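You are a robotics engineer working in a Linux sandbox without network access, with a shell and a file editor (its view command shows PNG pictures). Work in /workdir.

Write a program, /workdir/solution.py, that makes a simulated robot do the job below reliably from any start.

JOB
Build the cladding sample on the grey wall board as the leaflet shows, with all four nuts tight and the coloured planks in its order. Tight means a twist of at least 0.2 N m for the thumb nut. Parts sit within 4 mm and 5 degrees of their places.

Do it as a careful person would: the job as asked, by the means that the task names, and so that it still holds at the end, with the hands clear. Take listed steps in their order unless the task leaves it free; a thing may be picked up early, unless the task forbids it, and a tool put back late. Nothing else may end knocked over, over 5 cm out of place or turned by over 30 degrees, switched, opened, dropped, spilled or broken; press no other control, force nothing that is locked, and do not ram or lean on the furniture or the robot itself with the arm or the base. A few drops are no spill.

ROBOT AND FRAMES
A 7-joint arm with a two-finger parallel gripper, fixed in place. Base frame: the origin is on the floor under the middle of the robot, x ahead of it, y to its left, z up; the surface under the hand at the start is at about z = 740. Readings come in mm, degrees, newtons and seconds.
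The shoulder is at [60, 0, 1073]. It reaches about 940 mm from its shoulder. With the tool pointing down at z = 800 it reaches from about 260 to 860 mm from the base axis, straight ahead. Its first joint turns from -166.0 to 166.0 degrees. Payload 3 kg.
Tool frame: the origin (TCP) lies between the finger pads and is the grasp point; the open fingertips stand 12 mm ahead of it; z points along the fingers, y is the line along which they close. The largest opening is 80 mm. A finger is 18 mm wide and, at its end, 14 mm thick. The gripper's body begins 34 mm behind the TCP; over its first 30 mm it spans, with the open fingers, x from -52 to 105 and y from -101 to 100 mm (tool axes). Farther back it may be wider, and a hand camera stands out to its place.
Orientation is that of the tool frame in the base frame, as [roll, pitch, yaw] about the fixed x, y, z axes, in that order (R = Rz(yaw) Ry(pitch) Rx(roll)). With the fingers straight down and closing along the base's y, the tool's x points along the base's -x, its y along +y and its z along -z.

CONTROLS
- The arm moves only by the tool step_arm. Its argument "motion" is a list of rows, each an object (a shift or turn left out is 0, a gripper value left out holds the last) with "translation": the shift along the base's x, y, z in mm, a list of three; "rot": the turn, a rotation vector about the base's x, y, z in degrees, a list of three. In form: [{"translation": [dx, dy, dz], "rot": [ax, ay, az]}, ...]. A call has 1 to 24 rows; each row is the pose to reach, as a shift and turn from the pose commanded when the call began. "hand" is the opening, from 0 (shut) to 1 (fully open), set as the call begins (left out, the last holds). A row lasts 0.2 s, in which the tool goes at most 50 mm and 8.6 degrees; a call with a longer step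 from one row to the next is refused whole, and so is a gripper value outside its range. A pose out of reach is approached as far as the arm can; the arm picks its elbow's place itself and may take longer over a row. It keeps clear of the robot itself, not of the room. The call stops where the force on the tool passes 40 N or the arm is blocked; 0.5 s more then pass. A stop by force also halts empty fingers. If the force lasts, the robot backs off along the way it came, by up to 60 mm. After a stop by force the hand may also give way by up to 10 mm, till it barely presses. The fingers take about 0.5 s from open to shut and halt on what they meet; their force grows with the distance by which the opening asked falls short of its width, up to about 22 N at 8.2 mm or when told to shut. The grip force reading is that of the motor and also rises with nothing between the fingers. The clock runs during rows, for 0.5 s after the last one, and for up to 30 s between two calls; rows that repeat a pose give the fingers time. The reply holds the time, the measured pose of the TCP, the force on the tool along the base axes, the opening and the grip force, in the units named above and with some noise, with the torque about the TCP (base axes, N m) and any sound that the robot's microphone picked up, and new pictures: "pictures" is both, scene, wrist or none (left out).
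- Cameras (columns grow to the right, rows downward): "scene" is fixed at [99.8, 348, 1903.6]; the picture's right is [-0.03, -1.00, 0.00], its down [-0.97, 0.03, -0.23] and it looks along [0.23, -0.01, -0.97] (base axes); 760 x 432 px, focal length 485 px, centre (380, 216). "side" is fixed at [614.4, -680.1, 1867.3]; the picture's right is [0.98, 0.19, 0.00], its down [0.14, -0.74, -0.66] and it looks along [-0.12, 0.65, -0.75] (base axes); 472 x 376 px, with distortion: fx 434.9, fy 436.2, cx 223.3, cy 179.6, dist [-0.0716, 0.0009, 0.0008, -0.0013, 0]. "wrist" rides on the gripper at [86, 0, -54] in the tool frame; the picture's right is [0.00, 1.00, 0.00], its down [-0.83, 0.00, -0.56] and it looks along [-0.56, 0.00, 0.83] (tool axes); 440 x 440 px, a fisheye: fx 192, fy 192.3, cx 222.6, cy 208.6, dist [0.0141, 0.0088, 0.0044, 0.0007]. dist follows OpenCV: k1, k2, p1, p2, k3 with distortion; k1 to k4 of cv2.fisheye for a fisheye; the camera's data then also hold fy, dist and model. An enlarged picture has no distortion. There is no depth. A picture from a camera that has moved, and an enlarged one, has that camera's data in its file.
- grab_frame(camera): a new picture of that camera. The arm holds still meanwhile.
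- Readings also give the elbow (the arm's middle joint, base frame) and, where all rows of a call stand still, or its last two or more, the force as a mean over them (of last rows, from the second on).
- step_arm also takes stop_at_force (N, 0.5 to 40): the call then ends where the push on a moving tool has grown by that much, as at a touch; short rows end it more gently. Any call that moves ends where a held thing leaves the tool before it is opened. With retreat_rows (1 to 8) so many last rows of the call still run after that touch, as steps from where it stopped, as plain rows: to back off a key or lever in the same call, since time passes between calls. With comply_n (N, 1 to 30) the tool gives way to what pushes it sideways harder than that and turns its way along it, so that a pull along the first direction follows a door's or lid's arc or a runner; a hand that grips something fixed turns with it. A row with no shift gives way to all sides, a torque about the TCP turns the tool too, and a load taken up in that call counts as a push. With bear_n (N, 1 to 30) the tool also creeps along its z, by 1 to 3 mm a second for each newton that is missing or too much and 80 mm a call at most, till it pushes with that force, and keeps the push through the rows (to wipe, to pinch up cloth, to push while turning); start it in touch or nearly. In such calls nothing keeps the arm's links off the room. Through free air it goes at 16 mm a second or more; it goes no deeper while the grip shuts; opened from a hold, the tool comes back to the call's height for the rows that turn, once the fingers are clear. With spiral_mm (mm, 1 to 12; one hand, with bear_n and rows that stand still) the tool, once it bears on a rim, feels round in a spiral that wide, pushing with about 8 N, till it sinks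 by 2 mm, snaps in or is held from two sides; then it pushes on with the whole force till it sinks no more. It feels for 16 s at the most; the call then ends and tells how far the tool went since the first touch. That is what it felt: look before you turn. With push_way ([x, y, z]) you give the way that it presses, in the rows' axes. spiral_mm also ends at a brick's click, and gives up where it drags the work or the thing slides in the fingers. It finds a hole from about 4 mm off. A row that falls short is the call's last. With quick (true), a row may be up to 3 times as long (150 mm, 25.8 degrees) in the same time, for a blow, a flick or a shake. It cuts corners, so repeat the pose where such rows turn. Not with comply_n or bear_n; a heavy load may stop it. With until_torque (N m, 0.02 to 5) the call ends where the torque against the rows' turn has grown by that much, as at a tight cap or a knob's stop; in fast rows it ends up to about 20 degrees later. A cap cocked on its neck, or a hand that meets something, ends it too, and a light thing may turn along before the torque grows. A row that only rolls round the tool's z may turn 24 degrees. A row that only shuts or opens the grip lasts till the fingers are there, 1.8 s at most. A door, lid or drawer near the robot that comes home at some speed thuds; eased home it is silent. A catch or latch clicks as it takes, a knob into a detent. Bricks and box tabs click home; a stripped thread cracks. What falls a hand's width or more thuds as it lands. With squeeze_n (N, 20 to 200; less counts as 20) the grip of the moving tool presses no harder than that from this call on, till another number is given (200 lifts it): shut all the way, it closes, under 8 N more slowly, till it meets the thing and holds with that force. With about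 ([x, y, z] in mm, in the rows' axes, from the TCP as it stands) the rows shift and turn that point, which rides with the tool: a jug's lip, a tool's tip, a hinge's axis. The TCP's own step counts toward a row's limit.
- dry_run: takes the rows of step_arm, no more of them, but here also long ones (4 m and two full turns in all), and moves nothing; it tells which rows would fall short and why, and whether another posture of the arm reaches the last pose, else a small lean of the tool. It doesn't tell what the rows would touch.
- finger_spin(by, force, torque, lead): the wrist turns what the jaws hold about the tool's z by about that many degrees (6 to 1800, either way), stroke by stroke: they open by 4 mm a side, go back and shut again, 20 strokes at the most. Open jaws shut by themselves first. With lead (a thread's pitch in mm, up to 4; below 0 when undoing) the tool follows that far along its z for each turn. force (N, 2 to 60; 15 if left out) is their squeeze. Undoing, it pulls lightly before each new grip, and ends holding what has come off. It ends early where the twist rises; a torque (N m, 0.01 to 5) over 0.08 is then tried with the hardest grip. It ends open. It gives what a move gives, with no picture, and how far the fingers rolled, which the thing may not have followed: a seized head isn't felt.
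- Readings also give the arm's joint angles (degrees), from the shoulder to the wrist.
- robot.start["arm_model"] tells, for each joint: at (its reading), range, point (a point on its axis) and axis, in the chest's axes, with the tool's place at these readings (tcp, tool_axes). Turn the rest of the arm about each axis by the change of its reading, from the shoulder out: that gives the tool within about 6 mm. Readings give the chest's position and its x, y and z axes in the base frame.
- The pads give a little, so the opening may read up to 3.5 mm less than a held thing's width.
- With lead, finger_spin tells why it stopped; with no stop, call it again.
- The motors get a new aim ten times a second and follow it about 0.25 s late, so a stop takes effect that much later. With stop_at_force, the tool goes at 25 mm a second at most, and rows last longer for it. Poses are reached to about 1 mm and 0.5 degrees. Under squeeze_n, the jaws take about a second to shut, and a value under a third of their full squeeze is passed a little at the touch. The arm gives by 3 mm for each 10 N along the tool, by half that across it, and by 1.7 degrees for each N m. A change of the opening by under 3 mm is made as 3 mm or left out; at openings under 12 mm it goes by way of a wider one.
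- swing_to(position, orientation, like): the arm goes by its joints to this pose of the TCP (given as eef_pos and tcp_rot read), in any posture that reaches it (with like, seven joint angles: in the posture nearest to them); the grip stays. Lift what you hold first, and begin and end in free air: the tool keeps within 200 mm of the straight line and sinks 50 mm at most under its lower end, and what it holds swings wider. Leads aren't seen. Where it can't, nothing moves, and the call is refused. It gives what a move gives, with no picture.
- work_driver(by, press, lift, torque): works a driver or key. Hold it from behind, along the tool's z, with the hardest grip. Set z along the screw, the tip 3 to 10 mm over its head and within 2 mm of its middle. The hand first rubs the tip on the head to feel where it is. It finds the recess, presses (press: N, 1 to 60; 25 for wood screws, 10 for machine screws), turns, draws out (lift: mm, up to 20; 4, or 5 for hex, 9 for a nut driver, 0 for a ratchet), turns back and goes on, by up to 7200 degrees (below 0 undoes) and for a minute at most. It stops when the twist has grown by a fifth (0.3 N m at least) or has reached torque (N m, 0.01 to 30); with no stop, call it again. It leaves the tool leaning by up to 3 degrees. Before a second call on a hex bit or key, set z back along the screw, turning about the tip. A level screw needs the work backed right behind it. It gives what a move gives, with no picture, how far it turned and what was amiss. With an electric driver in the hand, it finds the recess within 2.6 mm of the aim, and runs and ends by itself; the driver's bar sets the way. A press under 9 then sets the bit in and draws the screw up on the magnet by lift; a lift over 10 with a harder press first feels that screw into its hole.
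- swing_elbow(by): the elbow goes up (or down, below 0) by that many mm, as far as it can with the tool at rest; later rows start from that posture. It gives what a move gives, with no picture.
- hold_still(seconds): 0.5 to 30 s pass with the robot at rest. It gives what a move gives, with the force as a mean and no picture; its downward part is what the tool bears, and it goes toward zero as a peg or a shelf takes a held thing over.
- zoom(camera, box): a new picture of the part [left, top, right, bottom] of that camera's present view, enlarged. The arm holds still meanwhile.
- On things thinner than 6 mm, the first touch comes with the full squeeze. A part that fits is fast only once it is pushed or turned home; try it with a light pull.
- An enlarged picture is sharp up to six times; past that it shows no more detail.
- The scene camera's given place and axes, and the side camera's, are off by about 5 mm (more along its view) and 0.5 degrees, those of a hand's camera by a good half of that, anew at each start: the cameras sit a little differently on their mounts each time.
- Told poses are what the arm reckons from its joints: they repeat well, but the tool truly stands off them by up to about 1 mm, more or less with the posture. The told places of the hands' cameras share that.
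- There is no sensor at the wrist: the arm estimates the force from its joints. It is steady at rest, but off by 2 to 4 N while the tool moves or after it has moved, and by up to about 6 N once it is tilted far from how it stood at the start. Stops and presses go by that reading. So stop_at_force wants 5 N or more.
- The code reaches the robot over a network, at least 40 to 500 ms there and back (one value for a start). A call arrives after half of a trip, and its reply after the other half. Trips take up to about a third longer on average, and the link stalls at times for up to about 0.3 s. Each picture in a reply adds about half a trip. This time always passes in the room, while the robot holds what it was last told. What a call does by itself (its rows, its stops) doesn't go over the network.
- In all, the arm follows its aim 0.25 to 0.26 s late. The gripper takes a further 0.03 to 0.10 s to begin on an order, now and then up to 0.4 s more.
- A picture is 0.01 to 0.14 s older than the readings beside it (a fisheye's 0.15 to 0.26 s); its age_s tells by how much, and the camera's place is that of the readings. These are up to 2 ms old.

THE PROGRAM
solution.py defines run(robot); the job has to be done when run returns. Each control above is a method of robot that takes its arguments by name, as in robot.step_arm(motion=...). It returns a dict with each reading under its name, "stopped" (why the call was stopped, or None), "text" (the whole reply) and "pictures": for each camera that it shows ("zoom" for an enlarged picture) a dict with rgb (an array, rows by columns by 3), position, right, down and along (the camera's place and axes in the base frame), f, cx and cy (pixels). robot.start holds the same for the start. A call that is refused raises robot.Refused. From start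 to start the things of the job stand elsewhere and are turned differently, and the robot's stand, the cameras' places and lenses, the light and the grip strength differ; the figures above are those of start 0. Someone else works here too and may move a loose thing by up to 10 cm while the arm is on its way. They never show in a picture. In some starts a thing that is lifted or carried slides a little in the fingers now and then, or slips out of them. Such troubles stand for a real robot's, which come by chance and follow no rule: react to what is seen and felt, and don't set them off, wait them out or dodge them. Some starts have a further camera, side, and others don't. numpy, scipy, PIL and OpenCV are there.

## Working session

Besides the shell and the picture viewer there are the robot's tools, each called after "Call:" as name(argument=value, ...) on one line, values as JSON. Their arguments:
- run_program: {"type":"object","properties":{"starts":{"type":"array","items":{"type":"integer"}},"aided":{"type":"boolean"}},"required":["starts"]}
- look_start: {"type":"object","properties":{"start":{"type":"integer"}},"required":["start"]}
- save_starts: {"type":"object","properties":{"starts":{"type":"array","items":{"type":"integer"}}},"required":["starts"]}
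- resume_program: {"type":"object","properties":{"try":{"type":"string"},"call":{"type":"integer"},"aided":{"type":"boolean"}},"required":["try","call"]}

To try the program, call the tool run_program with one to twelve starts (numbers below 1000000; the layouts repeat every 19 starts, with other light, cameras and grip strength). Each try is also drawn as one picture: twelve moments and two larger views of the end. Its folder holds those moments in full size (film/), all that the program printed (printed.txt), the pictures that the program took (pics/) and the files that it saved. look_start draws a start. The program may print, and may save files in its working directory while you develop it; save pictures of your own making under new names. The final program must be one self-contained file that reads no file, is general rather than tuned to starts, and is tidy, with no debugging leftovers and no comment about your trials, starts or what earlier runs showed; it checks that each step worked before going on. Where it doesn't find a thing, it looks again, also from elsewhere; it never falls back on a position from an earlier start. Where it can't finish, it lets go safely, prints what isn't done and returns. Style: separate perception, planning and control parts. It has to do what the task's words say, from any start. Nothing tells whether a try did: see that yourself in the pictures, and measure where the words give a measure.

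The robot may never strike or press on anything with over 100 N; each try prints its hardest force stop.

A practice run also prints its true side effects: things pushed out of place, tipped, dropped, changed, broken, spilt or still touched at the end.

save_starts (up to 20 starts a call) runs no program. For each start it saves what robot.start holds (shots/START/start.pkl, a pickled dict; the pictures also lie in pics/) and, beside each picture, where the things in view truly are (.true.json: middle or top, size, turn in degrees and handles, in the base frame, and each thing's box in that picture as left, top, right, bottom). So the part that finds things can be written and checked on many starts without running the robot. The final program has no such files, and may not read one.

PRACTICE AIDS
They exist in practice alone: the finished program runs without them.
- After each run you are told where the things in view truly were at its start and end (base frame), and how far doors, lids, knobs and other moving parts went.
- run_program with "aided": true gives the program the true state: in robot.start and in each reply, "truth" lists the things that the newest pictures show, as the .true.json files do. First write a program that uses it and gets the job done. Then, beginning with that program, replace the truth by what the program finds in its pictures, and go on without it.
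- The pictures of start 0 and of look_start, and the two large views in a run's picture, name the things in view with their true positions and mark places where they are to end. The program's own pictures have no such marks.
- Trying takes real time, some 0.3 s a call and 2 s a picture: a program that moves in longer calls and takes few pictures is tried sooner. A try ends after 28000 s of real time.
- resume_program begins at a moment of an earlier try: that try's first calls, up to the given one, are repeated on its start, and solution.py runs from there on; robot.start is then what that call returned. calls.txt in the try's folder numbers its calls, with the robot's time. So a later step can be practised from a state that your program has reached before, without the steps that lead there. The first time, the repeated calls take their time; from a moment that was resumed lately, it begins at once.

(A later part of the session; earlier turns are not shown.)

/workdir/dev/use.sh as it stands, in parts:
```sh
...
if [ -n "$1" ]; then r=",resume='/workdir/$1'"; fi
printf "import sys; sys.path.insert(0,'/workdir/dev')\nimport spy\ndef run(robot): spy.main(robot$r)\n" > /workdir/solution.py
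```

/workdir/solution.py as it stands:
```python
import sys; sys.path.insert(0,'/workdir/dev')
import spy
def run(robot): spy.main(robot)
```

```bash
cd /workdir; cat src/60_handling.py src/70_job.py; cat dev/spy.py dev/lib.py
```

```text
# ======================================================================================
# Control: taking parts, seating them, and screwing nuts down
# ======================================================================================

HOVER = 70.0
TOUCH, GENTLE_TOUCH = 10.0, 7.0


class Handler:
    """Carries out planned moves, checking each stage of them."""

    def __init__(self, scout):
        self.scout, self.arm, self.bench = scout, scout.arm, scout.bench

    def hover_over(self, grip):
        hand = Hand(grip.width + 2 * grip.play)
        self.scout.go(clear_above(grip.tool, hand, self.bench.obstacles(), HOVER), hand.opening)

    def rise(self, least=HOVER):
        """Goes straight up until there is room all round."""
        arm = self.arm
        least = min(least, HIGHEST - arm.aim[2, 3])
        target = clear_above(arm.aim, arm.hand, self.bench.obstacles(), least)
        if arm.feel(raised(arm.aim, min(least, 12.0)), 2 * TOUCH) or arm.travel([target], 20.0):
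            raise Setback('the hand is caught')

    def take(self, move):
        arm, grip, part = self.arm, move.grip, move.part
        self._come_down(grip.tool, 25.0)
        if arm.feel(grip.tool, TOUCH) and distance(arm.pose, grip.tool) > 2.5:
            raise Setback(f'the fingers struck something on their way to the {part.kind.name}')
        arm.set_opening(grip.width - part.kind.give)
        expected = grip.width - (part.kind.give if part.kind is SLABS else 0.0)
        if not -4.5 < arm.width - expected < 3.0 or arm.squeeze < LEAST_SQUEEZE:
            arm.set_opening(grip.width + 2 * grip.play)
            raise Setback(f'the fingers did not close on the {part.kind.name}')
        self.bench.loose.remove(part)
        arm.held = Part(part.kind, inverse(grip.tool) @ part.pose)
        self.rise(25.0)

    def drag(self, drag):
        arm, tool = self.arm, drag.grip.tool
        self._come_down(tool, 15.0)
        if not arm.feel(raised(tool, -8.0), GENTLE_TOUCH, 2.0) or distance(arm.pose, tool) > 5.0:
            raise Setback(f'the fingers did not find the top of the {drag.part.kind.name}')
        start = arm.pose
        arm.follow([arm.aim] * 4 + between(arm.aim, shift(*drag.slide) @ arm.aim, 8.0),
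                   bear_n=9.0, push_way=[0.0, 0.0, -1.0])
        drag.part.pose = shift(*(arm.pose - start)[:2, 3]) @ drag.part.pose
        self.rise()
        self.scout.inspect(drag.part)

    def set_down(self, target):
        """Puts the held part on the table."""
        arm, kind = self.arm, self.arm.held.kind
        self._carry_over(target, 25.0)
        fit = locate_in_hand(arm.look(transform(arm.pose @ arm.held.pose, kind.shape.corners)), arm.held, arm.width)
        if fit.support > LEAST_SUPPORT:
            arm.held.pose = fit.pose
        upright = target @ inverse(arm.held.pose)
        if strain([upright])[0] < 1.0 and arm.hand.gap([upright], self.bench.obstacles()) > 1.0:
            arm.travel([raised(upright, 20.0)], 10.0)
        lowest = transform(arm.aim @ arm.held.pose, kind.shape.corners)[:, 2].min()
        arm.feel(raised(arm.aim, TABLE_Z - lowest - 2.0), GENTLE_TOUCH, 3.0)
        part = Part(kind, target)
        self.let_go()
        self.bench.loose.append(part)
        self.rise()
        self.scout.inspect(part)

    def put_aside(self):
        """Sets the held part down on the nearest free spot."""
        arm = self.arm
        self.rise(25.0)
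        part = Part(arm.held.kind, arm.aim @ arm.held.pose)
        move = spots_for(self.bench, part, [Grip(arm.aim, arm.width, 4.5, 0.0)], self.bench.obstacles())
        if move is None:
            raise Unfinished(f'there is no room to set the {part.kind.name} down')
        self.set_down(move.target)

    def let_go(self):
        arm = self.arm
        width = 52.0 if arm.held.kind is SLABS else arm.width + 1.0
        play = room_for(arm.pose, width, self.bench.obstacles(), 4.5)[0]
        arm.set_opening(width + 2 * play)

    def seat(self, seat):
        """Lowers the held part onto its seat, which is given in the board's frame."""
        arm, kind = self.arm, self.arm.held.kind
        for searching in (False, False, True, False, True, True):
            self._carry_over(self.bench.board @ seat, kind.entry + 20.0)
            goal = self._sight(seat)
            self._come_down(goal, kind.entry + 4.0)
            arm.feel(raised(goal, -2.0), GENTLE_TOUCH, 2.0)
            if searching and arm.pose[2, 3] > goal[2, 3] + 2.5:
                arm.search_hole()
            if arm.pose[2, 3] < goal[2, 3] + 2.5:
                return
            arm.travel([raised(goal, kind.entry + 8.0)], 8.0)
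        raise Setback(f'the {kind.name} does not go onto its seat')

    def leave_seated(self, seat):
        """Lets go of the part on its seat, and checks from above that it lies there."""
        part = Part(self.arm.held.kind, seat)
        self.let_go()
        self.bench.fitted.append(part)
        self.rise()
        fit, = self.scout.measure_on_board([part], (3.0, 3.0, 1.0, part.kind is not RAILS, 1.0, 3.0))
        if fit.support > LEAST_SUPPORT and part.kind.shape.stray(fit.pose, seat) < 3.8:
            part.pose = flat(*fit.pose[:2, 3], seat[2, 3], bearing(fit.pose[:3, 0]))
            return part
        self.bench.fitted.remove(part)
        raise Mislaid(f'the {part.kind.name} does not lie on its seat', Part(part.kind, self.bench.board @ seat))

    def square_up(self, bracket, seat):
        """A bracket has some play on its seat, and more at its pin than the rail allows for.
        Pinches the pin to its place until it is there."""
        arm, bench = self.arm, self.bench
        for _ in range(5):
            fit, = self.scout.measure_on_board([bracket], (1.0, 1.0, 0.0, 0.0, 0.0, 2.0))
            bracket.pose = fit.pose
            if abs(transform(inverse(seat) @ bracket.pose, BRACKET_PIN)[0]) < 0.45:
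                return
            tool = pin_pinch(bench.board @ seat, arm.aim)
            arm.set_opening(16.0)
            self._come_down(tool, 12.0)
            arm.feel(tool, GENTLE_TOUCH, 3.0)
            arm.settle(tool)
            arm.set_opening(0.0)
            arm.set_opening(16.0)
            self.rise(55.0)

    def _carry_over(self, target, height):
        arm = self.arm
        tool = target @ inverse(arm.held.pose)
        self.scout.go(clear_above(tool, arm.hand, self.bench.obstacles(), height))

    def _sight(self, seat):
        """The tool's pose that puts the held part on the seat, from one view of them both."""
        arm, held = self.arm, self.arm.held
        view = self.scout.look_at_seat(held.kind, seat)
        fit = locate_in_hand(view, held, arm.width)
        if fit.support < LEAST_SUPPORT:
            raise Setback(f'the {held.kind.name} cannot be made out between the fingers')
        held.pose = fit.pose
        board = self.scout.sight_board(view, [(view.tool @ held.pose, held.kind.shape.hull)])
        if board is None:
            raise Setback('the board is not where it was')
        goal = board @ seat @ inverse(held.pose)
        if strain([goal])[0] > 1.0 or Hand(arm.width).gap(way_down(goal), self.bench.obstacles()) < 0.0:
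            raise Setback(f'the {held.kind.name} has slid too far between the fingers')
        return goal

    def _come_down(self, tool, height):
        """Comes to so high over the tool pose from straight above, and trims the aim there."""
        arm = self.arm
        above = raised(tool, arm.aim[2, 3] - tool[2, 3])
        poses = between(arm.aim, above, 5.0) + between(above, raised(tool, height), 5.0)
        if arm.follow(poses, stop_at_force=TOUCH) and arm.feel(poses[-1], TOUCH):
            raise Setback('the hand struck something on its way down')
        arm.trim()


class NutDriver:
    """Screws a nut down its stud with the fingers, stroke by stroke."""

    GRIP_HEIGHT = 22.0
    TIGHT = 0.26

    def __init__(self, scout, stud):
        self.scout, self.arm, self.bench = scout, scout.arm, scout.bench
        self.nut = Part(NUTS, stud.copy())
        self.axis = (self.bench.board @ stud)[:3, 3]
        lowest = transform(self.bench.board, (*stud[:2, 3], NUT_SEAT_Z + self.GRIP_HEIGHT))
        yaws = plan_strokes(lowest, self.bench.obstacles())
        if yaws is None or yaws[0] - yaws[1] < 40.0:
            raise Setback('there is no room to turn the nut')
        self.first, self.last = yaws

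    def starting_seat(self):
        """The nut's pose on top of the stud with the hand at the start of a stroke."""
        held = tool_pose(self.axis, self.first) @ self.arm.held.pose
        return inverse(self.bench.board) @ flat(*self.axis, bearing(held[:3, 0]))

    def start(self):
        """Turns the held nut onto the thread while bearing on it."""
        arm = self.arm
        before, middle = arm.pose, (arm.aim @ arm.held.pose)[:3, 3]
        turns = np.linspace(0.0, self.last - self.first, int((self.first - self.last) / TURN_PER_ROW) + 2)
        arm.follow([flat(*middle, angle) @ shift(*-middle) @ arm.aim for angle in turns], bear_n=6.0)
        self.axis = (arm.pose @ arm.held.pose)[:3, 3]
        arm.set_opening(NUT_OPENING)

    def run_down(self):
        """Spins the nut until it is nearly on the bracket."""
        per_stroke = STUD_PITCH * (self.first - self.last) / 360.0
        stalls = 0
        while stalls < 3:
            before = self.nut.pose[2, 3]
            left = self._measure() - NUT_SEAT_Z
            if left < 0.6 + per_stroke:
                return
            stalls += self.nut.pose[2, 3] > before - 0.3
            for _ in range(min(6, int((left - 0.6) / per_stroke))):
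                self._swing(self.first, NUT_OPENING)
                self.axis[2] -= per_stroke
                self._swing(self.last, 0.0)
            self.arm.set_opening(NUT_OPENING)
        raise Setback('the nut does not run down its stud')

    def tighten(self):
        """Turns slowly until the nut has twice stood firm against a twist beyond the one asked."""
        arm, firm = self.arm, 0
        for _ in range(int(1500.0 / (self.first - self.last)) + 4):
            self._swing(self.first, NUT_OPENING)
            arm.set_opening(0.0)
            stopped = arm.move(tool_pose(self._grip_point(), self.last), until_torque=self.TIGHT + 0.06 * firm)
            arm.set_opening(NUT_OPENING)
            firm += bool(stopped)
            if firm == 2:
                return
        if not firm:
            raise Setback('the nut does not get tight')

    def _grip_point(self):
        return self.axis + self.GRIP_HEIGHT * UP

    def _swing(self, yaw, opening):
        """Gives the fingers time to open or shut, then turns the hand quickly to the yaw."""
        arm = self.arm
        now = wrap(tool_yaw(arm.aim), (self.first + self.last) / 2)
        yaws = np.linspace(now, yaw, int(abs(yaw - now) / 20.0) + 2)[1:]
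        poses = [arm.aim] * 2 + [tool_pose(self._grip_point(), angle) for angle in yaws]
        if arm.follow(poses + poses[-1:], opening, quick=True):
            raise Setback('the hand was stopped while turning the nut')

    def _measure(self):
        """The nut's height over the board."""
        fit, = self.scout.measure_on_board([self.nut], (0.3, 0.3, 4.0, 0.0, 0.0, 0.0))
        if fit.support < LEAST_SUPPORT:
            raise Setback('the nut is not on its stud')
        self.nut.pose[2, 3] = fit.pose[2, 3]
        self.axis[2] = (self.bench.board @ self.nut.pose)[2, 3]
        return fit.pose[2, 3]


# ======================================================================================
# The job
# ======================================================================================

TRIES_PER_PART = 14


class Job:
    """Takes the leaflet's steps in their order."""

    def __init__(self, robot):
        self.arm = Arm(robot)
        self.scout = Scout(self.arm)
        self.order = self.handler = self.bench = None

    def do(self):
        self.order = self.scout.open_up()
        self.bench, self.handler = self.scout.bench, Handler(self.scout)
        self.build()

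    def build(self):
        for kind in [PADS, BRACKETS, NUTS, SLABS, RAILS, *self.order]:
            while self.bench.unfitted(kind):
                self._fit_one(kind)
        self.scout.go_near(tool_pose((*self.bench.hub[:2], 1030.0), bearing(self.bench.hub - SHOULDER)))

    def _fit_one(self, kind):
        wanted = self.bench.unfitted(kind)
        for _ in range(TRIES_PER_PART):
            try:
                self._advance(kind)
            except Setback as setback:
                self._recover(setback)
            if self.bench.unfitted(kind) < wanted:
                return
        raise Unfinished(f'a {kind.name} could not be fitted')

    def _plan(self, kind):
        if not self.bench.of_kind(kind):
            self.scout.search(kinds=[kind])
        if not self.bench.of_kind(kind):
            raise Unfinished(f'a {kind.name} cannot be found')
        move = plan_move(self.bench, kind, open_seats(self.bench, kind, self.order), self.arm.aim)
        if move is None:
            raise Unfinished(f'a {kind.name} lies where the hand cannot get at it')
        return move

    def _approach(self, kind):
        """The next move, planned from a close look at its part, with the hand over that part."""
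        move, seen = self._plan(kind), []
        for _ in range(6):
            self.handler.hover_over(move.grip)
            part = self.scout.inspect(move.part)
            former, move = move, self._plan(kind)
            if move.part is part:
                if distance(move.grip.tool, former.grip.tool) < 20.0 and angle_between(move.grip.tool, former.grip.tool) < 10.0 or part.kind in seen:
                    self.handler.hover_over(move.grip)
                    return move
                seen.append(part.kind)
        raise Setback(f'no {kind.name} was found where it was expected')

    def _advance(self, kind):
        handler, move = self.handler, self._approach(kind)
        if isinstance(move, Drag):
            handler.drag(move)
            return
        handler.take(move)
        if move.seat is None:
            handler.set_down(move.target)
        elif kind is NUTS:
            self._screw_on(move.seat)
        else:
            seat = inverse(self.bench.board) @ move.target
            handler.seat(seat)
            part = handler.leave_seated(seat)
            if kind is BRACKETS:
                handler.square_up(part, seat)

    def _screw_on(self, stud):
        driver = NutDriver(self.scout, stud)
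        self.handler.seat(driver.starting_seat())
        driver.start()
        driver.run_down()
        driver.tighten()
        nut = Part(NUTS, moved_to(stud, (*stud[:2, 3], NUT_SEAT_Z)))
        self.bench.fitted.append(nut)
        self.handler.rise()
        bracket = min((part for part in self.bench.fitted if part.kind is BRACKETS),
                      key=lambda part: distance(part.pose, stud))
        fit, _ = self.scout.measure_on_board([bracket, nut], (1.0, 1.0, 0.5, 0.0, 0.0, 2.0))
        if fit.support > LEAST_SUPPORT:
            bracket.pose = flat(*fit.pose[:2, 3], bracket.pose[2, 3], bearing(fit.pose[:3, 0]))

    def _recover(self, setback):
        """Frees the hand, and takes a fresh look at the bench."""
        for _ in range(4):
            try:
                if self.arm.held:
                    self.handler.put_aside()
                self.handler.rise()
                self.bench.take_in(self.arm.look())
                if isinstance(setback, Mislaid):
                    for whole, close in self.scout.look_round(np.r_[setback.part.middle[:2], TABLE_Z + 10.0]):
                        self.bench.take_in(whole)
                    if setback.part.kind in self.bench.missing():
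                        raise Unfinished(str(setback))
                if 'board' in str(setback):
                    self.scout.relocate_board()
                return
            except Setback as other:
                setback = other
        raise Unfinished(str(setback))


def run(robot):
    Job(robot).do()
"""dev wrapper: logs calls, fits and states"""
import lib, traceback
from lib import *
class Rob:
    def __init__(s,r,n=0): s.r=r; s.n=n; s.start=r.start; s.Refused=r.Refused; s.t=r.start['time']
    def __getattr__(s,name):
        f=getattr(s.r,name)
        def g(**k):
            s.n+=1; rep=f(**k); s.t=rep.get('time',s.t)
            if name not in('zoom','grab_frame'):
                o={a:(round(b,2) if isinstance(b,float) else b) for a,b in k.items() if a!='motion'}
                log(' .%d %s %d %s p%s w%.1f g%.0f F%s T%.2f %s %s'%(s.n,'' if name=='step_arm' else name,len(k.get('motion',[])),o or '',rep['eef_pos'],rep['gripper_width'],rep['gripper_force'],rep['contact_force'],rep['torque'][2],rep['stopped'] and rep['stopped'][:70] or '',rep.get('sound') or ''),f='calls.log')
            return rep
        return g
R=[None]
def log(m,f=None):
    for n in (['calls.log'] if f else ['calls.log','events.log']): open(n,'a').write(('' if f else '[%d %.0fs] '%(R[0].n,R[0].t))+m+'\n')
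def f2(v): return ' '.join('%.1f'%x for x in v)
def wrapf(obj,name,after):
    old=getattr(obj,name)
    def new(*a,**k):
        t0=time.process_time(); r=old(*a,**k); after(r,time.process_time()-t0,*a,**k); return r
    setattr(obj,name,new)
def tilt(t): return np.degrees(np.arccos(-t[2,2]))*np.sign(t[2,0])
last={}
def keep(tag,view,items):
    import copy
    n='v%04d_%s'%(R[0].n,tag); cv2.imwrite(n+'.jpg',overlay(view,items,sc=1,text=n)[:,:,::-1],[1,92])
    v=copy.copy(view); v._responses={}; v.__dict__.pop('levels',None); pickle.dump((v,[(getattr(i[0],'members',None) and 'G' or [k.name for k in KIT+[WALL_BOARD] if k.shape is i[0]][0],i[1]) for i in items]),open(n+'.pkl','wb'))
def state(job):
    b=job.scout.bench; a=job.arm; P=lambda p:p and (p.kind.name,p.pose,p.match,p.detail)
    return dict(table=(b.table.pose,b.table.half,b.table.walls),board=b.board,leaflet=b.leaflet,loose=[P(p) for p in b.loose],fitted=[P(p) for p in b.fitted],order=[k.name for k in job.order],arm=(None,a.mount,a.offset,a.aim,P(a.held)))
NAMES={k.name:k for k in KIT}
def bench_of(D):
    P=lambda t:Part(NAMES[t[0]],*t[1:])
    return Bench(Table(*D['table']),D['board'],D['leaflet'],[P(t) for t in D['loose']],[P(t) for t in D['fitted']])
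def restore(job,D):
    a=job.arm; old,a.mount,a.offset,a.aim,h=D['arm']
    if old is not None: a.aim=a.aim@inverse(a.offset); a.offset=np.eye(4)
    a.pose=a.pose@a.offset; a.held=h and Part(NAMES[h[0]],*h[1:])
    job.bench=job.scout.bench=bench_of(D); job.order=[NAMES[n] for n in D['order']]; job.handler=Handler(job.scout)
def install():
    def m(r,dt,b,kind,*a):
        if r is None: log('plan none'); return
        log('plan %s %s c%.1f tilt%.0f tw%.0f s%.2f w%.0f p%.1f at %s %s cpu%.1f'%(r.part.kind.name,'DRAG' if isinstance(r,Drag) else 'table' if r.seat is None else 'seat',r.cost,tilt(r.grip.tool),twist_of(r.grip.tool),strain([r.grip.tool])[0],r.grip.width,r.grip.play,f2(xyzw(r.part.pose)),f2(r.slide) if isinstance(r,Drag) else f2(xyzw(r.target)),dt))
    wrapf(lib,'plan_move',m)
    def h(r,dt,view,held,*_):
        log('inhand %s d[%s] sup%.2f n%d cpu%.1f'%(held.kind.name,f2(six(shift(*-held.middle)@r.pose@inverse(held.pose)@shift(*held.middle))),r.support,r.count,dt)); keep('hand',view,[(held.kind.shape,view.tool@r.pose)])
    wrapf(lib,'locate_in_hand',h)
    def fp(r,dt,views,shape,pose,*a,**k): last['fit']=r; last['pose']=pose; last['view']=views[0]; last['shape']=shape
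    wrapf(lib,'fit_pose',fp)
    def rf(r,dt,view,kind,pose,*a):
        if sys._getframe(2).f_code.co_name=='inspect': log('close %s d[%s] sup%.2f n%d'%(kind.name,f2(xyzw(inverse(pose)@r.pose)),r.support,r.count)); keep('close',view,[(kind.shape,r.pose)])
    wrapf(lib,'refine',rf)
    def sb(r,dt,s,view,screens):
        f=last['fit']; log('board d[%s] sup%.2f n%d cpu%.1f'%(f2(xyzw(inverse(last['pose'])@f.pose)),f.support,f.count,dt))
        if f.support<.55: keep('board',view,[(last['shape'],f.pose)])
    wrapf(Scout,'sight_board',sb)
    def mb(r,dt,s,parts,*a):
        log('onboard '+'; '.join('%s d[%s] z%.1f sup%.2f n%d'%(p.kind.name,f2(six(inverse(p.pose)@f.pose)),f.pose[2,3],f.support,f.count) for p,f in zip(parts,r))); keep('on',last['view'],[(last['shape'],last['fit'].pose)])
    wrapf(Scout,'measure_on_board',mb)
    def ti(r,dt,b,view): log('take_in cpu%.1f missing %s'%(dt,[k.name for k in b.missing()])); keep('all',view,[(p.kind.shape,p.pose) for p in b.loose])
    wrapf(Bench,'take_in',ti)
    def fe(r,dt,a,target,*_): log('feel %s off[%s] w%.1f'%(r,f2((a.pose-target)[:3,3]),a.width))
    wrapf(Arm,'feel',fe)
    def lr(r,dt,s,point):
        for i,(a,b) in enumerate(r): keep('round%da'%i,a,[]); keep('round%db'%i,b,[])
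        log('round at %s'%f2(point))
    wrapf(Scout,'look_round',lr)
    old=Job._advance
    def adv(job,kind):
        pickle.dump(state(job),open('s%04d.pkl'%R[0].n,'wb')); log('ADVANCE '+kind.name); return old(job,kind)
    Job._advance=adv
    old2=Job._recover
    def rec(job,s):
        pickle.dump(state(job),open('s%04d.pkl'%R[0].n,'wb')); log('SETBACK '+str(s)+(' at '+f2(six(s.part.pose)) if isinstance(s,Mislaid) else '')); return old2(job,s)
    Job._recover=rec
def main(robot,resume=None):
    install(); n=0
    if resume and robot.start['time']>1: n=int(resume[-8:-4])
    r=R[0]=Rob(robot,n); t0=time.time()
    try:
        if n: job=Job(r); restore(job,pickle.load(open(resume,'rb'))); job.build()
        else: lib.run(r)
    except Exception as e:
        log(traceback.format_exc()); print('EXC',repr(e)[:200])
    print('calls',r.n,'real %.0f cpu %.0f'%(time.time()-t0,time.process_time()))
"""dev: loads src/*.py into this namespace"""
import glob as _g, pickle, sys, os, time
for _f in sorted(_g.glob('/workdir/src/*.py')):
    exec(compile(open(_f).read(), _f, 'exec'))
np.set_printoptions(precision=2, suppress=True, linewidth=200)
def overlay(view, items, sc=2, text=None):
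    im = cv2.resize(view.rgb, None, fx=sc, fy=sc, interpolation=cv2.INTER_CUBIC)
    for it in items:
        shape, pose = it[:2]; col = it[2] if len(it) > 2 else (255, 0, 0)
        pts, _ = visible_edges(view, shape, pose)
        for q in view.project(transform(pose, pts)):
            cv2.circle(im, tuple(np.round(((q + .5) * sc - .5) * 16).astype(int).tolist()), 10, col, -1, cv2.LINE_AA, 4)
    if text: cv2.putText(im, text, (4, 14), 0, .5, (255, 255, 0), 1)
    return im
def save(name, im): cv2.imwrite(name, im[:, :, ::-1])
def sheet(name, ims, cols):
    h = max(i.shape[0] for i in ims); w = max(i.shape[1] for i in ims); rows = -(-len(ims) // cols)
    M = np.zeros((rows * h, cols * w, 3), np.uint8)
    for k, i in enumerate(ims): M[k // cols * h:k // cols * h + i.shape[0], k % cols * w:k % cols * w + i.shape[1]] = i
    save(name, M)
def xyzw(p): return np.r_[p[:3, 3], bearing(p[:3, 0])]
def six(p): return np.r_[p[:3, 3], Rotation.from_matrix(p[:3, :3]).as_rotvec(degrees=True)]
COL={'grey':(150,150,150),'blue':(60,90,220),'brass':(220,170,40),'yellow':(230,220,80),'white':(255,255,255),'green':(40,170,80),'red':(220,50,50),'black':(30,30,30)}
def plan_picture(b,extra=(),sc=.5,text=''):
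    F=b.table.pose; im=np.full((int(800*sc),int(1250*sc),3),60,np.uint8)
    def px(p): q=transform(inverse(F),p); return np.round(np.c_[625+q[...,0],400-q[...,1]]*sc).astype(np.int32)
    def poly(pose,blocks,col,fill=True):
        for k in blocks:
            h=cv2.convexHull(px(transform(pose,block_corners(k))))
            cv2.fillPoly(im,[h],col) if fill else cv2.polylines(im,[h],True,col,1)
    poly(F,[(-b.table.half[0],b.table.half[0],-b.table.half[1],b.table.half[1],0,0)],(120,80,60))
    poly(b.board,BOARD.hull,(110,110,110)); poly(b.leaflet,LEAFLET.blocks,(200,200,180))
    for r in (790,870): cv2.circle(im,tuple(px(SHOULDER[None])[0].tolist()),int(r*sc),(0,255,255),1)
    for p in b.fitted: poly(b.board@p.pose,p.kind.shape.hull,COL[p.kind.paint]); poly(b.board@p.pose,p.kind.shape.hull,(0,0,0),False)
    for p in b.loose: poly(p.pose,p.kind.shape.hull,COL[p.kind.paint]); poly(p.pose,p.kind.shape.hull,(0,0,0),False)
    for pose,blocks,col in extra: poly(pose,blocks,col,False)
    cv2.putText(im,text,(4,16),0,.6,(255,255,0),1)
    return im
```

```bash
cd /workdir; cat > dev/build.py <<'EOF'
import glob,re,sys
t=''.join(open(f).read() for f in sorted(glob.glob('/workdir/src/*.py')))
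t=re.sub(r'\n{4,}','\n\n\n',t)
open('/workdir/solution.py','w').write(t)
print(len(t.splitlines()),'lines; longest',max(len(l) for l in t.splitlines()))
EOF
grep -v "^\[.*\] \(board\|take_in\|feel\)" runs/028_start38/events.log | cut -c1-170 | tail -70
```

```text
[29 48s] plan pad seat c1.2 tilt-0 tw3 s0.00 w40 p6.0 at 216.0 515.3 740.0 -13.8 454.2 497.4 760.0 -45.2 cpu0.2
[32 62s] close pad d[-0.5 0.2 0.0 0.0] sup1.00 n176
[32 62s] plan pad seat c0.1 tilt-0 tw3 s0.00 w40 p6.0 at 214.8 515.5 740.0 -13.5 454.2 497.4 760.0 -45.2 cpu0.2
[40 80s] inhand pad d[-1.1 -0.0 0.6 -0.0 -0.2 0.1] sup0.99 n149 cpu0.1
[47 93s] onboard pad d[-0.2 -0.4 1.2 0.2 -0.1 0.2] z1.2 sup0.93 n176
[47 93s] ADVANCE pad
[47 93s] plan pad seat c0.8 tilt-0 tw72 s0.00 w40 p6.0 at 159.9 584.7 740.0 -117.2 328.5 372.3 760.0 134.9 cpu0.1
[50 97s] close pad d[-0.0 -0.4 0.0 0.2] sup1.00 n176
[50 97s] plan pad seat c0.1 tilt-0 tw73 s0.00 w40 p6.0 at 160.1 585.5 740.0 -117.1 328.5 372.3 760.0 134.9 cpu0.1
[58 114s] inhand pad d[-0.7 -0.0 0.1 -0.0 -0.3 0.6] sup0.99 n149 cpu0.1
[66 127s] onboard pad d[0.3 0.7 1.1 -0.3 0.1 0.1] z1.1 sup0.94 n176
[66 127s] ADVANCE pad
[66 127s] plan pad seat c1.8 tilt-0 tw37 s0.00 w58 p6.0 at 158.0 724.7 740.0 118.9 455.2 245.5 760.0 134.8 cpu0.1
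[67 131s] SETBACK the hand did not get there (stopped in row 11: the force on the tool passed its limit at 40 N (the readings are from after the stop); the commanded pose
[70 134s] ADVANCE pad
[70 134s] plan pad seat c1.2 tilt-0 tw37 s0.00 w58 p6.0 at 158.2 724.9 740.0 119.2 455.2 245.5 760.0 134.8 cpu0.1
[71 137s] SETBACK the hand did not get there (stopped in row 3: the force on the tool passed its limit at 40 N (the readings are from after the stop); the commanded pose 
[74 140s] ADVANCE pad
[74 140s] plan pad seat c1.3 tilt-0 tw37 s0.00 w58 p6.0 at 158.2 724.9 740.0 119.2 455.2 245.5 760.0 134.8 cpu0.1
[75 143s] SETBACK the hand did not get there (stopped in row 3: the arm was blocked; the commanded pose is now the measured one)
[78 146s] ADVANCE pad
[78 146s] plan pad seat c1.4 tilt-0 tw37 s0.00 w58 p6.0 at 158.5 724.9 740.0 119.0 455.2 245.5 760.0 134.8 cpu0.1
[79 150s] SETBACK the hand did not get there (stopped in row 4: the force on the tool passed its limit at 40 N (the readings are from after the stop); the commanded pose 
[82 153s] ADVANCE pad
[82 153s] plan pad seat c1.3 tilt-0 tw37 s0.00 w58 p6.0 at 158.1 725.0 740.0 119.2 455.2 245.5 760.0 134.8 cpu0.1
[83 156s] SETBACK the hand did not get there (stopped in row 3: the arm was blocked; the commanded pose is now the measured one)
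[86 159s] ADVANCE pad
[86 159s] plan pad seat c1.4 tilt-0 tw37 s0.00 w58 p6.0 at 158.2 725.0 740.0 119.1 455.2 245.5 760.0 134.8 cpu0.1
[87 162s] SETBACK the hand did not get there (stopped in row 4: the arm was blocked; the commanded pose is now the measured one)
[90 165s] ADVANCE pad
[90 165s] plan pad seat c1.4 tilt-0 tw37 s0.00 w58 p6.0 at 158.3 725.2 740.0 119.1 455.2 245.5 760.0 134.8 cpu0.1
[91 168s] SETBACK the hand did not get there (stopped in row 3: the arm was blocked; the commanded pose is now the measured one)
[94 172s] ADVANCE pad
[94 172s] plan pad seat c1.5 tilt-0 tw37 s0.00 w58 p6.0 at 158.1 725.3 740.0 119.1 455.2 245.5 760.0 134.8 cpu0.1
[95 175s] SETBACK the hand did not get there (stopped in row 5: the arm was blocked; the commanded pose is now the measured one)
[98 178s] ADVANCE pad
[98 178s] plan pad seat c1.4 tilt-0 tw37 s0.00 w58 p6.0 at 158.5 725.0 740.0 119.1 455.2 245.5 760.0 134.8 cpu0.1
[99 181s] SETBACK the hand did not get there (stopped in row 3: the arm was blocked; the commanded pose is now the measured one)
[102 184s] ADVANCE pad
[102 184s] plan pad seat c1.5 tilt-0 tw36 s0.00 w58 p6.0 at 158.5 725.0 740.0 118.7 455.2 245.5 760.0 134.8 cpu0.1
[103 188s] SETBACK the hand did not get there (stopped in row 3: the arm was blocked; the commanded pose is now the measured one)
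[106 191s] ADVANCE pad
[106 191s] plan pad seat c1.5 tilt-0 tw37 s0.00 w58 p6.0 at 158.6 725.5 740.0 118.9 455.2 245.5 760.0 134.8 cpu0.1
[107 195s] SETBACK the hand did not get there (stopped in row 3: the arm was blocked; the commanded pose is now the measured one)
[110 198s] ADVANCE pad
[110 198s] plan pad seat c1.5 tilt-0 tw37 s0.00 w58 p6.0 at 158.2 725.5 740.0 119.5 455.2 245.5 760.0 134.8 cpu0.1
[111 201s] SETBACK the hand did not get there (stopped in row 3: the force on the tool passed its limit at 40 N (the readings are from after the stop); the commanded pose
[114 204s] ADVANCE pad
[114 204s] plan pad seat c1.5 tilt-0 tw37 s0.00 w58 p6.0 at 158.9 724.8 740.0 119.3 455.2 245.5 760.0 134.8 cpu0.1
[115 208s] SETBACK the hand did not get there (stopped in row 4: the force on the tool passed its limit at 40 N (the readings are from after the stop); the commanded pose
[119 212s] ADVANCE pad
[119 212s] plan pad seat c1.5 tilt-0 tw37 s0.00 w58 p6.0 at 158.2 724.8 740.0 119.6 455.2 245.5 760.0 134.8 cpu0.1
[120 216s] SETBACK the hand did not get there (stopped in row 5: the force on the tool passed its limit at 40 N (the readings are from after the stop); the commanded pose
[124 220s] Traceback (most recent call last):
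  File "/workdir/dev/spy.py", line 84, in main
    else: lib.run(r)
          ~~~~~~~^^^
  File "/workdir/src/70_job.py", line 118, in run
    Job(robot).do()
    ~~~~~~~~~~~~~^^
  File "/workdir/src/70_job.py", line 21, in do
    self.build()
    ~~~~~~~~~~^^
  File "/workdir/src/70_job.py", line 26, in build
    self._fit_one(kind)
    ~~~~~~~~~~~~~^^^^^^
  File "/workdir/src/70_job.py", line 38, in _fit_one
    raise Unfinished(f'a {kind.name} could not be fitted')
lib.Unfinished: a pad could not be fitted
```

```bash
cd /workdir; tail -50 runs/028_start48/events.log | cut -c1-170; echo; tail -40 runs/028_start49/events.log | cut -c1-170
```

```text
[233 375s] SETBACK the hand did not get there (out of reach)
[234 376s] feel False off[-1.2 -1.1 -5.5] w38.5
[236 377s] take_in cpu0.8 missing []
[236 377s] ADVANCE thumb nut
[236 377s] plan thumb nut seat c0.3 tilt-0 tw15 s0.00 w27 p6.0 at 480.1 116.1 740.0 0.3 511.9 480.3 784.0 14.8 cpu0.2
[237 380s] SETBACK the hand did not get there (out of reach)
[238 381s] feel False off[-0.7 -0.7 -5.8] w38.5
[240 382s] take_in cpu0.8 missing []
[240 382s] ADVANCE thumb nut
[240 382s] plan thumb nut seat c0.3 tilt-0 tw14 s0.00 w27 p6.0 at 480.5 115.8 740.0 -0.3 511.9 480.3 784.0 14.8 cpu0.2
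[241 384s] SETBACK the hand did not get there (out of reach)
[242 385s] feel False off[-0.8 -0.6 -6.0] w38.5
[244 386s] take_in cpu0.7 missing []
[244 386s] ADVANCE thumb nut
[244 386s] plan thumb nut seat c0.3 tilt-0 tw14 s0.00 w27 p6.0 at 480.4 115.8 740.0 -0.4 511.9 480.3 784.0 14.8 cpu0.2
[245 388s] SETBACK the hand did not get there (out of reach)
[246 390s] feel False off[-0.8 -0.8 -5.9] w38.5
[248 391s] take_in cpu0.8 missing []
[248 391s] ADVANCE thumb nut
[248 391s] plan thumb nut seat c0.3 tilt-0 tw14 s0.00 w27 p6.0 at 480.5 115.5 740.0 -0.5 511.9 480.3 784.0 14.8 cpu0.2
[249 393s] SETBACK the hand did not get there (out of reach)
[250 394s] feel False off[0.1 -1.7 -5.8] w38.5
[252 395s] take_in cpu0.8 missing []
[252 395s] ADVANCE thumb nut
[252 395s] plan thumb nut seat c0.3 tilt-0 tw15 s0.00 w27 p6.0 at 480.2 116.0 740.0 -0.0 511.9 480.3 784.0 14.8 cpu0.2
[253 398s] SETBACK the hand did not get there (out of reach)
[254 399s] feel False off[-0.8 -0.6 -5.6] w38.5
[256 400s] take_in cpu0.8 missing []
[256 400s] ADVANCE thumb nut
[256 400s] plan thumb nut seat c0.3 tilt-0 tw15 s0.00 w27 p6.0 at 480.1 115.7 740.0 0.4 511.9 480.3 784.0 14.8 cpu0.2
[257 402s] SETBACK the hand did not get there (out of reach)
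[258 404s] feel False off[-1.7 -1.2 -5.6] w38.5
[260 405s] take_in cpu0.8 missing []
[260 405s] Traceback (most recent call last):
  File "/workdir/dev/spy.py", line 84, in main
    else: lib.run(r)
          ~~~~~~~^^^
  File "/workdir/src/70_job.py", line 118, in run
    Job(robot).do()
    ~~~~~~~~~~~~~^^
  File "/workdir/src/70_job.py", line 21, in do
    self.build()
    ~~~~~~~~~~^^
  File "/workdir/src/70_job.py", line 26, in build
    self._fit_one(kind)
    ~~~~~~~~~~~~~^^^^^^
  File "/workdir/src/70_job.py", line 38, in _fit_one
    raise Unfinished(f'a {kind.name} could not be fitted')
lib.Unfinished: a thumb nut could not be fitted


[236 433s] take_in cpu1.4 missing ['rail']
[236 433s] plan bracket seat c0.7 tilt-0 tw-18 s0.00 w40 p6.0 at 284.6 399.9 740.0 131.8 536.0 259.2 770.0 137.3 cpu0.1
[238 438s] take_in cpu0.9 missing ['bracket']
[240 441s] take_in cpu1.6 missing ['bracket']
[242 447s] take_in cpu2.4 missing ['bracket']
[244 452s] take_in cpu2.8 missing ['bracket']
[246 458s] take_in cpu2.2 missing ['bracket']
[248 464s] take_in cpu1.2 missing ['bracket']
[250 468s] take_in cpu1.5 missing ['bracket']
[252 475s] take_in cpu2.5 missing ['bracket']
[255 486s] take_in cpu2.9 missing ['bracket']
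[255 486s] Traceback (most recent call last):
  File "/workdir/dev/spy.py", line 84, in main
    else: lib.run(r)
          ~~~~~~~^^^
  File "/workdir/src/70_job.py", line 118, in run
    Job(robot).do()
    ~~~~~~~~~~~~~^^
  File "/workdir/src/70_job.py", line 21, in do
    self.build()
    ~~~~~~~~~~^^
  File "/workdir/src/70_job.py", line 26, in build
    self._fit_one(kind)
    ~~~~~~~~~~~~~^^^^^^
  File "/workdir/src/70_job.py", line 33, in _fit_one
    self._advance(kind)
    ~~~~~~~~~~~~~^^^^^^
  File "/workdir/dev/spy.py", line 72, in adv
    pickle.dump(state(job),open('s%04d.pkl'%R[0].n,'wb')); log('ADVANCE '+kind.name); return old(job,kind)
                                                                                             ~~~^^^^^^^^^^
  File "/workdir/src/70_job.py", line 65, in _advance
    handler, move = self.handler, self._approach(kind)
                                  ~~~~~~~~~~~~~~^^^^^^
  File "/workdir/src/70_job.py", line 56, in _approach
    former, move = move, self._plan(kind)
                         ~~~~~~~~~~^^^^^^
  File "/workdir/src/70_job.py", line 44, in _plan
    raise Unfinished(f'a {kind.name} cannot be found')
lib.Unfinished: a bracket cannot be found
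```

```bash
cd /workdir; grep -A12 "^ .6[5-9] \|^ .7[01] " runs/028_start38/calls.log | grep "^ \." | head -12 | cut -c1-220; sed -n 60,75p runs/028_start38/calls.txt | cut -c1-400; ls runs/028_start38 | head -60 | tr '\n' ' '; echo; grep -n "^ \." runs/028_start48/calls.log | sed -n 130,165p | cut -c1-200
```

```text
 .65  4  p[328.4, 372.9, 843.3] w49.1 g0 F[1.1, -2.0, -0.8] T-0.22  
 .67  11 {'hand': 0.88} p[159.5, 720.0, 823.8] w70.2 g0 F[1.4, -0.4, 0.3] T-0.23 stopped in row 11: the force on the tool passed its limit at 40 N (the 
 .68  3 {'stop_at_force': 20.0} p[158.1, 720.4, 835.3] w70.2 g0 F[2.4, -0.7, 0.1] T-0.26  
 .69  4  p[158.8, 720.4, 893.7] w70.2 g0 F[3.5, -0.8, -0.7] T-0.27  
 .71  3 {'hand': 0.88} p[158.2, 721.2, 870.1] w70.2 g0 F[1.1, 0.4, 0.4] T-0.19 stopped in row 3: the force on the tool passed its limit at 40 N (the  
 .72  3 {'stop_at_force': 20.0} p[158.7, 721.4, 882.7] w70.2 g0 F[2.6, 0.1, -1.4] T-0.14  
 .73  4  p[158.5, 721.8, 940.7] w70.2 g0 F[0.7, -0.7, -0.8] T-0.24  
 .75  4 {'hand': 0.88} p[158.3, 722.3, 906.8] w70.2 g0 F[2.0, -1.8, -0.1] T-0.29 stopped in row 3: the arm was blocked; the commanded pose is now the m 
 .76  3 {'stop_at_force': 20.0} p[158.2, 722.4, 919.1] w70.2 g0 F[0.2, -0.8, -0.3] T-0.25  
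 .77  4  p[158.5, 722.4, 976.9] w70.2 g0 F[3.2, -1.3, -0.1] T-0.29  
60 118.0 s step_arm
61 121.4 s step_arm
62 122.7 s step_arm
63 124.3 s step_arm
64 125.8 s step_arm
65 127.4 s step_arm
66 127.7 s zoom
67 131.1 s step_arm
68 132.5 s step_arm
69 134.1 s step_arm
70 134.4 s grab_frame
71 137.1 s step_arm
72 138.5 s step_arm
73 140.1 s step_arm
74 140.4 s grab_frame
75 143.1 s step_arm
calls.log calls.txt events.log film film.png pics printed.txt s0029.pkl s0047.pkl s0066.pkl s0067.pkl s0070.pkl s0071.pkl s0074.pkl s0075.pkl s0078.pkl s0079.pkl s0082.pkl s0083.pkl s0086.pkl s0087.pkl s0090.pkl s0091.pkl s0094.pkl s0095.pkl s0098.pkl s0099.pkl s0102.pkl s0103.pkl s0106.pkl s0107.pkl s0110.pkl s0111.pkl s0114.pkl s0115.pkl s0119.pkl s0120.pkl solution.py v0029_all.jpg v0029_all.pkl v0031_all.jpg v0031_all.pkl v0032_close.jpg v0032_close.pkl v0040_hand.jpg v0040_hand.pkl v0047_on.jpg v0047_on.pkl v0049_all.jpg v0049_all.pkl v0050_close.jpg v0050_close.pkl v0058_hand.jpg v0058_hand.pkl v0066_on.jpg v0066_on.pkl v0070_all.jpg v0070_all.pkl v0074_all.jpg v0074_all.pkl 
245: .181  3 {'hand': 0.19} p[58.8, 568.7, 792.4] w15.0 g0 F[-0.5, 0.2, 1.2] T0.03  
246: .182  3 {'stop_at_force': 20.0} p[58.8, 568.3, 802.1] w15.0 g0 F[-0.2, -0.6, 1.3] T0.06  
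248: .183  4  p[58.4, 568.1, 860.7] w15.0 g0 F[-0.8, 0.0, 1.6] T0.03  
253: .186  8 {'hand': 0.65} p[59.5, 555.4, 842.7] w51.8 g0 F[0.2, 0.2, 1.6] T0.07  
257: .189  2 {'hand': 0.65} p[59.7, 555.2, 841.6] w51.8 g0 F[-0.2, 2.0, 1.7] T0.07  
258: .190  10 {'stop_at_force': 10.0} p[59.5, 555.3, 797.1] w51.8 g0 F[-1.9, 1.3, 1.7] T-0.01  
259: .191  5 {'stop_at_force': 10.0} p[59.1, 555.2, 773.0] w51.8 g0 F[-1.6, 0.9, 0.9] T0.03  
261: .192  3 {'hand': 0.0} p[58.9, 555.1, 773.0] w39.5 g45 F[-1.6, 1.7, 0.9] T0.03  
262: .193  3 {'stop_at_force': 20.0} p[58.6, 555.2, 785.1] w39.5 g45 F[0.0, 0.7, 2.5] T0.02  
264: .194  2  p[59.2, 555.2, 797.7] w39.5 g45 F[0.8, 1.2, -0.3] T-0.05  
265: .195  23  p[527.6, 241.4, 836.3] w39.5 g45 F[0.8, 0.8, 1.5] T0.00  
268: .197  5 {'stop_at_force': 10.0} p[528.3, 242.5, 821.3] w39.5 g45 F[0.6, 0.5, 1.4] T0.23  
269: .198  11 {'stop_at_force': 7.0} p[527.8, 242.6, 803.2] w39.5 g45 F[0.3, -0.6, 2.6] T0.13 stopped in row 11: the force on the tool changed by as much as was ask 
270: .199  2 {'stop_at_force': 7.0} p[527.8, 242.6, 803.2] w39.5 g45 F[0.4, -0.3, 2.9] T0.10 stopped in row 2: the force on the tool changed by as much as was aske 
272: .200  3 {'hand': 0.62} p[527.8, 242.6, 803.2] w49.7 g0 F[0.3, -0.4, 2.4] T0.10  
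273: .201  3 {'stop_at_force': 20.0} p[528.0, 242.7, 815.7] w49.7 g0 F[0.3, -1.6, 0.6] T-0.01  
275: .202  4  p[527.8, 242.7, 873.0] w49.7 g0 F[-0.2, 1.3, 0.0] T-0.14  
282: .205  5 {'hand': 0.49} p[503.3, 179.2, 849.7] w38.5 g0 F[-0.9, 0.0, 0.5] T0.03  
284: .206  3 {'stop_at_force': 20.0} p[501.9, 178.8, 860.1] w38.5 g0 F[1.0, 0.0, 1.9] T0.09  
286: .207  4  p[501.9, 178.8, 860.0] w38.5 g0 F[1.0, -0.1, 1.9] T0.10  
290: .209  3 {'hand': 0.49} p[499.1, 172.7, 857.1] w38.5 g0 F[0.6, -0.9, 2.1] T0.16  
292: .210  3 {'stop_at_force': 20.0} p[497.8, 171.7, 866.9] w38.5 g0 F[-0.4, 0.6, 0.7] T0.04  
294: .211  4  p[497.8, 171.7, 866.8] w38.5 g0 F[-0.3, 0.6, 0.4] T0.05  
298: .213  3 {'hand': 0.49} p[495.9, 167.0, 862.7] w38.5 g0 F[0.4, 0.0, 0.4] T0.07  
300: .214  3 {'stop_at_force': 20.0} p[494.7, 166.3, 869.1] w38.5 g0 F[-0.2, -1.1, 1.9] T0.08  
302: .215  4  p[494.1, 165.5, 877.2] w38.5 g0 F[1.1, 0.2, 0.6] T-0.01  
306: .217  3 {'hand': 0.49} p[492.2, 160.1, 872.0] w38.5 g0 F[-1.7, -0.2, 2.2] T0.04  
308: .218  3 {'stop_at_force': 20.0} p[490.9, 160.3, 878.3] w38.5 g0 F[1.1, -0.7, 2.2] T0.05  
310: .219  4  p[489.6, 159.0, 886.5] w38.5 g0 F[0.1, 1.1, 0.9] T0.01  
314: .221  3 {'hand': 0.49} p[489.0, 155.5, 881.0] w38.5 g0 F[0.5, -1.0, -0.5] T0.20  
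316: .222  3 {'stop_at_force': 20.0} p[488.0, 155.2, 887.8] w38.5 g0 F[0.9, 0.8, 1.1] T-0.04  
318: .223  4  p[486.7, 153.9, 894.7] w38.5 g0 F[0.3, 0.9, 1.7] T0.04  
322: .225  3 {'hand': 0.49} p[485.2, 148.7, 886.0] w38.5 g0 F[0.5, -0.7, -0.2] T0.18  
324: .226  3 {'stop_at_force': 20.0} p[484.3, 147.6, 892.4] w38.5 g0 F[-0.3, 1.2, 1.8] T0.10  
326: .227  4  p[483.3, 147.0, 900.1] w38.5 g0 F[0.5, -0.2, 0.2] T0.11  
330: .229  3 {'hand': 0.49} p[482.9, 142.8, 889.6] w38.5 g0 F[-0.4, -0.4, 0.3] T0.08  
```

```bash
cd /workdir; grep -v "^\[.*\] \(board\|feel\)" runs/028_start49/events.log | cut -c1-170 | head -90 | tail -62
```

```text
[83 141s] close pad d[0.3 -0.4 0.0 0.3] sup0.89 n176
[83 141s] plan pad seat c0.2 tilt-0 tw19 s0.00 w40 p6.0 at 197.7 559.4 740.0 -175.0 527.4 250.5 760.0 137.3 cpu0.1
[91 157s] inhand pad d[0.2 -0.0 -0.5 0.0 -0.1 -0.1] sup0.97 n147 cpu0.1
[99 170s] onboard pad d[-0.2 0.6 0.9 -0.4 0.0 -0.1] z0.9 sup0.95 n176
[99 170s] ADVANCE pad
[99 170s] plan pad seat c1.2 tilt-0 tw-12 s0.00 w40 p6.0 at 329.4 542.5 740.0 -38.0 648.6 381.3 760.0 -42.7 cpu0.1
[101 174s] take_in cpu1.2 missing []
[102 174s] close pad d[0.0 0.1 0.0 0.1] sup1.00 n176
[102 174s] plan pad seat c0.7 tilt-0 tw-12 s0.00 w40 p6.0 at 329.0 542.6 740.0 -37.8 648.6 381.3 760.0 -42.7 cpu0.1
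[110 190s] inhand pad d[-0.1 0.1 0.1 -0.0 0.1 -0.4] sup0.89 n148 cpu0.1
[116 200s] onboard pad d[0.0 0.0 0.3 0.4 -0.1 -0.1] z0.3 sup0.91 n176
[116 200s] ADVANCE bracket
[116 200s] plan bracket seat c0.9 tilt-0 tw21 s0.00 w40 p6.0 at 136.6 489.5 740.0 11.4 506.6 492.6 770.0 -42.6 cpu0.3
[118 205s] take_in cpu0.9 missing []
[119 205s] close bracket d[-0.2 0.6 0.0 0.1] sup0.97 n201
[119 205s] plan bracket seat c0.1 tilt-0 tw21 s0.00 w40 p6.0 at 136.2 490.0 740.0 11.5 506.6 492.6 770.0 -42.6 cpu0.3
[127 220s] inhand bracket d[-0.3 -0.2 0.1 -0.0 0.1 0.3] sup0.88 n144 cpu0.1
[133 230s] onboard bracket d[0.1 0.5 -0.4 0.2 -0.0 0.0] z9.6 sup0.78 n201
[134 230s] onboard bracket d[0.0 0.0 -0.0 0.0 0.0 0.1] z10.0 sup0.77 n201
[134 230s] ADVANCE bracket
[134 230s] plan bracket seat c0.8 tilt-0 tw77 s0.00 w40 p6.0 at 247.9 625.8 740.0 59.1 639.1 370.4 770.0 -42.6 cpu0.2
[136 234s] take_in cpu0.7 missing []
[137 234s] close bracket d[-0.1 0.3 0.0 0.1] sup0.88 n201
[137 234s] plan bracket seat c0.2 tilt-0 tw77 s0.00 w40 p6.0 at 248.0 625.1 740.0 58.6 639.1 370.4 770.0 -42.6 cpu0.2
[144 249s] SETBACK the bracket slipped out of the fingers at 399.8 531.9 833.7 0.0 -0.1 18.9
[147 252s] take_in cpu1.5 missing ['bracket']
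[160 273s] round at 399.8 531.9 750.0
[160 273s] take_in cpu1.6 missing ['bracket']
[160 273s] take_in cpu1.4 missing ['bracket']
[160 273s] take_in cpu1.8 missing ['rail', 'bracket']
[160 273s] take_in cpu1.3 missing ['rail']
[160 273s] ADVANCE bracket
[160 273s] plan bracket seat c4.6 tilt24 tw-16 s0.03 w40 p6.0 at 412.6 529.0 740.0 129.4 404.4 380.9 770.0 137.4 cpu0.2
[162 282s] take_in cpu1.1 missing ['bracket']
[162 282s] plan bracket seat c6.6 tilt33 tw158 s0.56 w40 p6.0 at 491.3 776.0 740.0 -49.9 404.4 380.9 770.0 137.4 cpu0.1
[165 292s] take_in cpu0.4 missing ['bracket']
[166 292s] close bracket d[0.0 0.1 0.0 0.0] sup0.95 n281
[166 292s] plan bracket seat c5.7 tilt33 tw158 s0.55 w40 p6.0 at 491.0 775.4 740.0 -50.0 404.4 380.9 770.0 137.4 cpu0.1
[175 312s] inhand bracket d[-0.9 0.3 0.1 -0.0 1.6 0.4] sup0.90 n255 cpu0.1
[181 321s] onboard bracket d[-0.0 0.5 -0.5 1.7 -0.2 0.3] z9.5 sup0.92 n281
[182 321s] onboard bracket d[0.0 -0.2 0.0 0.0 0.0 0.2] z10.0 sup0.87 n281
[182 321s] ADVANCE bracket
[182 321s] plan bracket seat c6.8 tilt-0 tw18 s0.00 w6 p6.0 at 262.0 756.9 740.0 -26.2 638.8 372.2 770.0 -42.5 cpu0.1
[184 325s] take_in cpu0.4 missing ['bracket']
[185 325s] close bracket d[-0.1 -0.3 0.0 0.1] sup0.84 n301
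[185 325s] plan bracket seat c6.2 tilt-0 tw19 s0.00 w6 p6.0 at 261.9 756.8 740.0 -25.9 638.8 372.2 770.0 -42.5 cpu0.1
[193 342s] inhand bracket d[-0.5 -0.2 1.0 -0.0 0.3 0.0] sup0.74 n206 cpu0.1
[199 351s] onboard bracket d[-0.3 0.7 -0.7 0.2 0.0 -0.0] z9.3 sup0.70 n301
[200 351s] onboard bracket d[-0.1 -0.1 0.0 0.0 0.0 0.3] z10.0 sup0.72 n300
[200 351s] ADVANCE bracket
[202 355s] take_in cpu1.4 missing ['bracket']
[204 361s] take_in cpu2.6 missing ['bracket']
[206 367s] take_in cpu2.9 missing ['bracket']
[208 372s] take_in cpu2.4 missing ['bracket']
[210 379s] take_in cpu1.3 missing ['rail']
[210 379s] plan bracket seat c2.6 tilt-0 tw-9 s0.00 w40 p6.0 at 425.2 529.3 740.0 136.0 536.0 259.2 770.0 137.3 cpu0.1
[212 383s] take_in cpu0.7 missing ['rail', 'bracket']
[214 386s] take_in cpu1.5 missing ['rail']
[214 386s] plan bracket seat c6.5 tilt-0 tw-32 s0.00 w6 p6.0 at 369.1 496.3 740.0 114.1 536.0 259.2 770.0 137.3 cpu0.1
[216 390s] take_in cpu1.1 missing ['rail']
[217 390s] close bracket d[-6.6 -0.8 0.0 5.7] sup0.20 n307
[219 394s] take_in cpu1.6 missing ['bracket']
```

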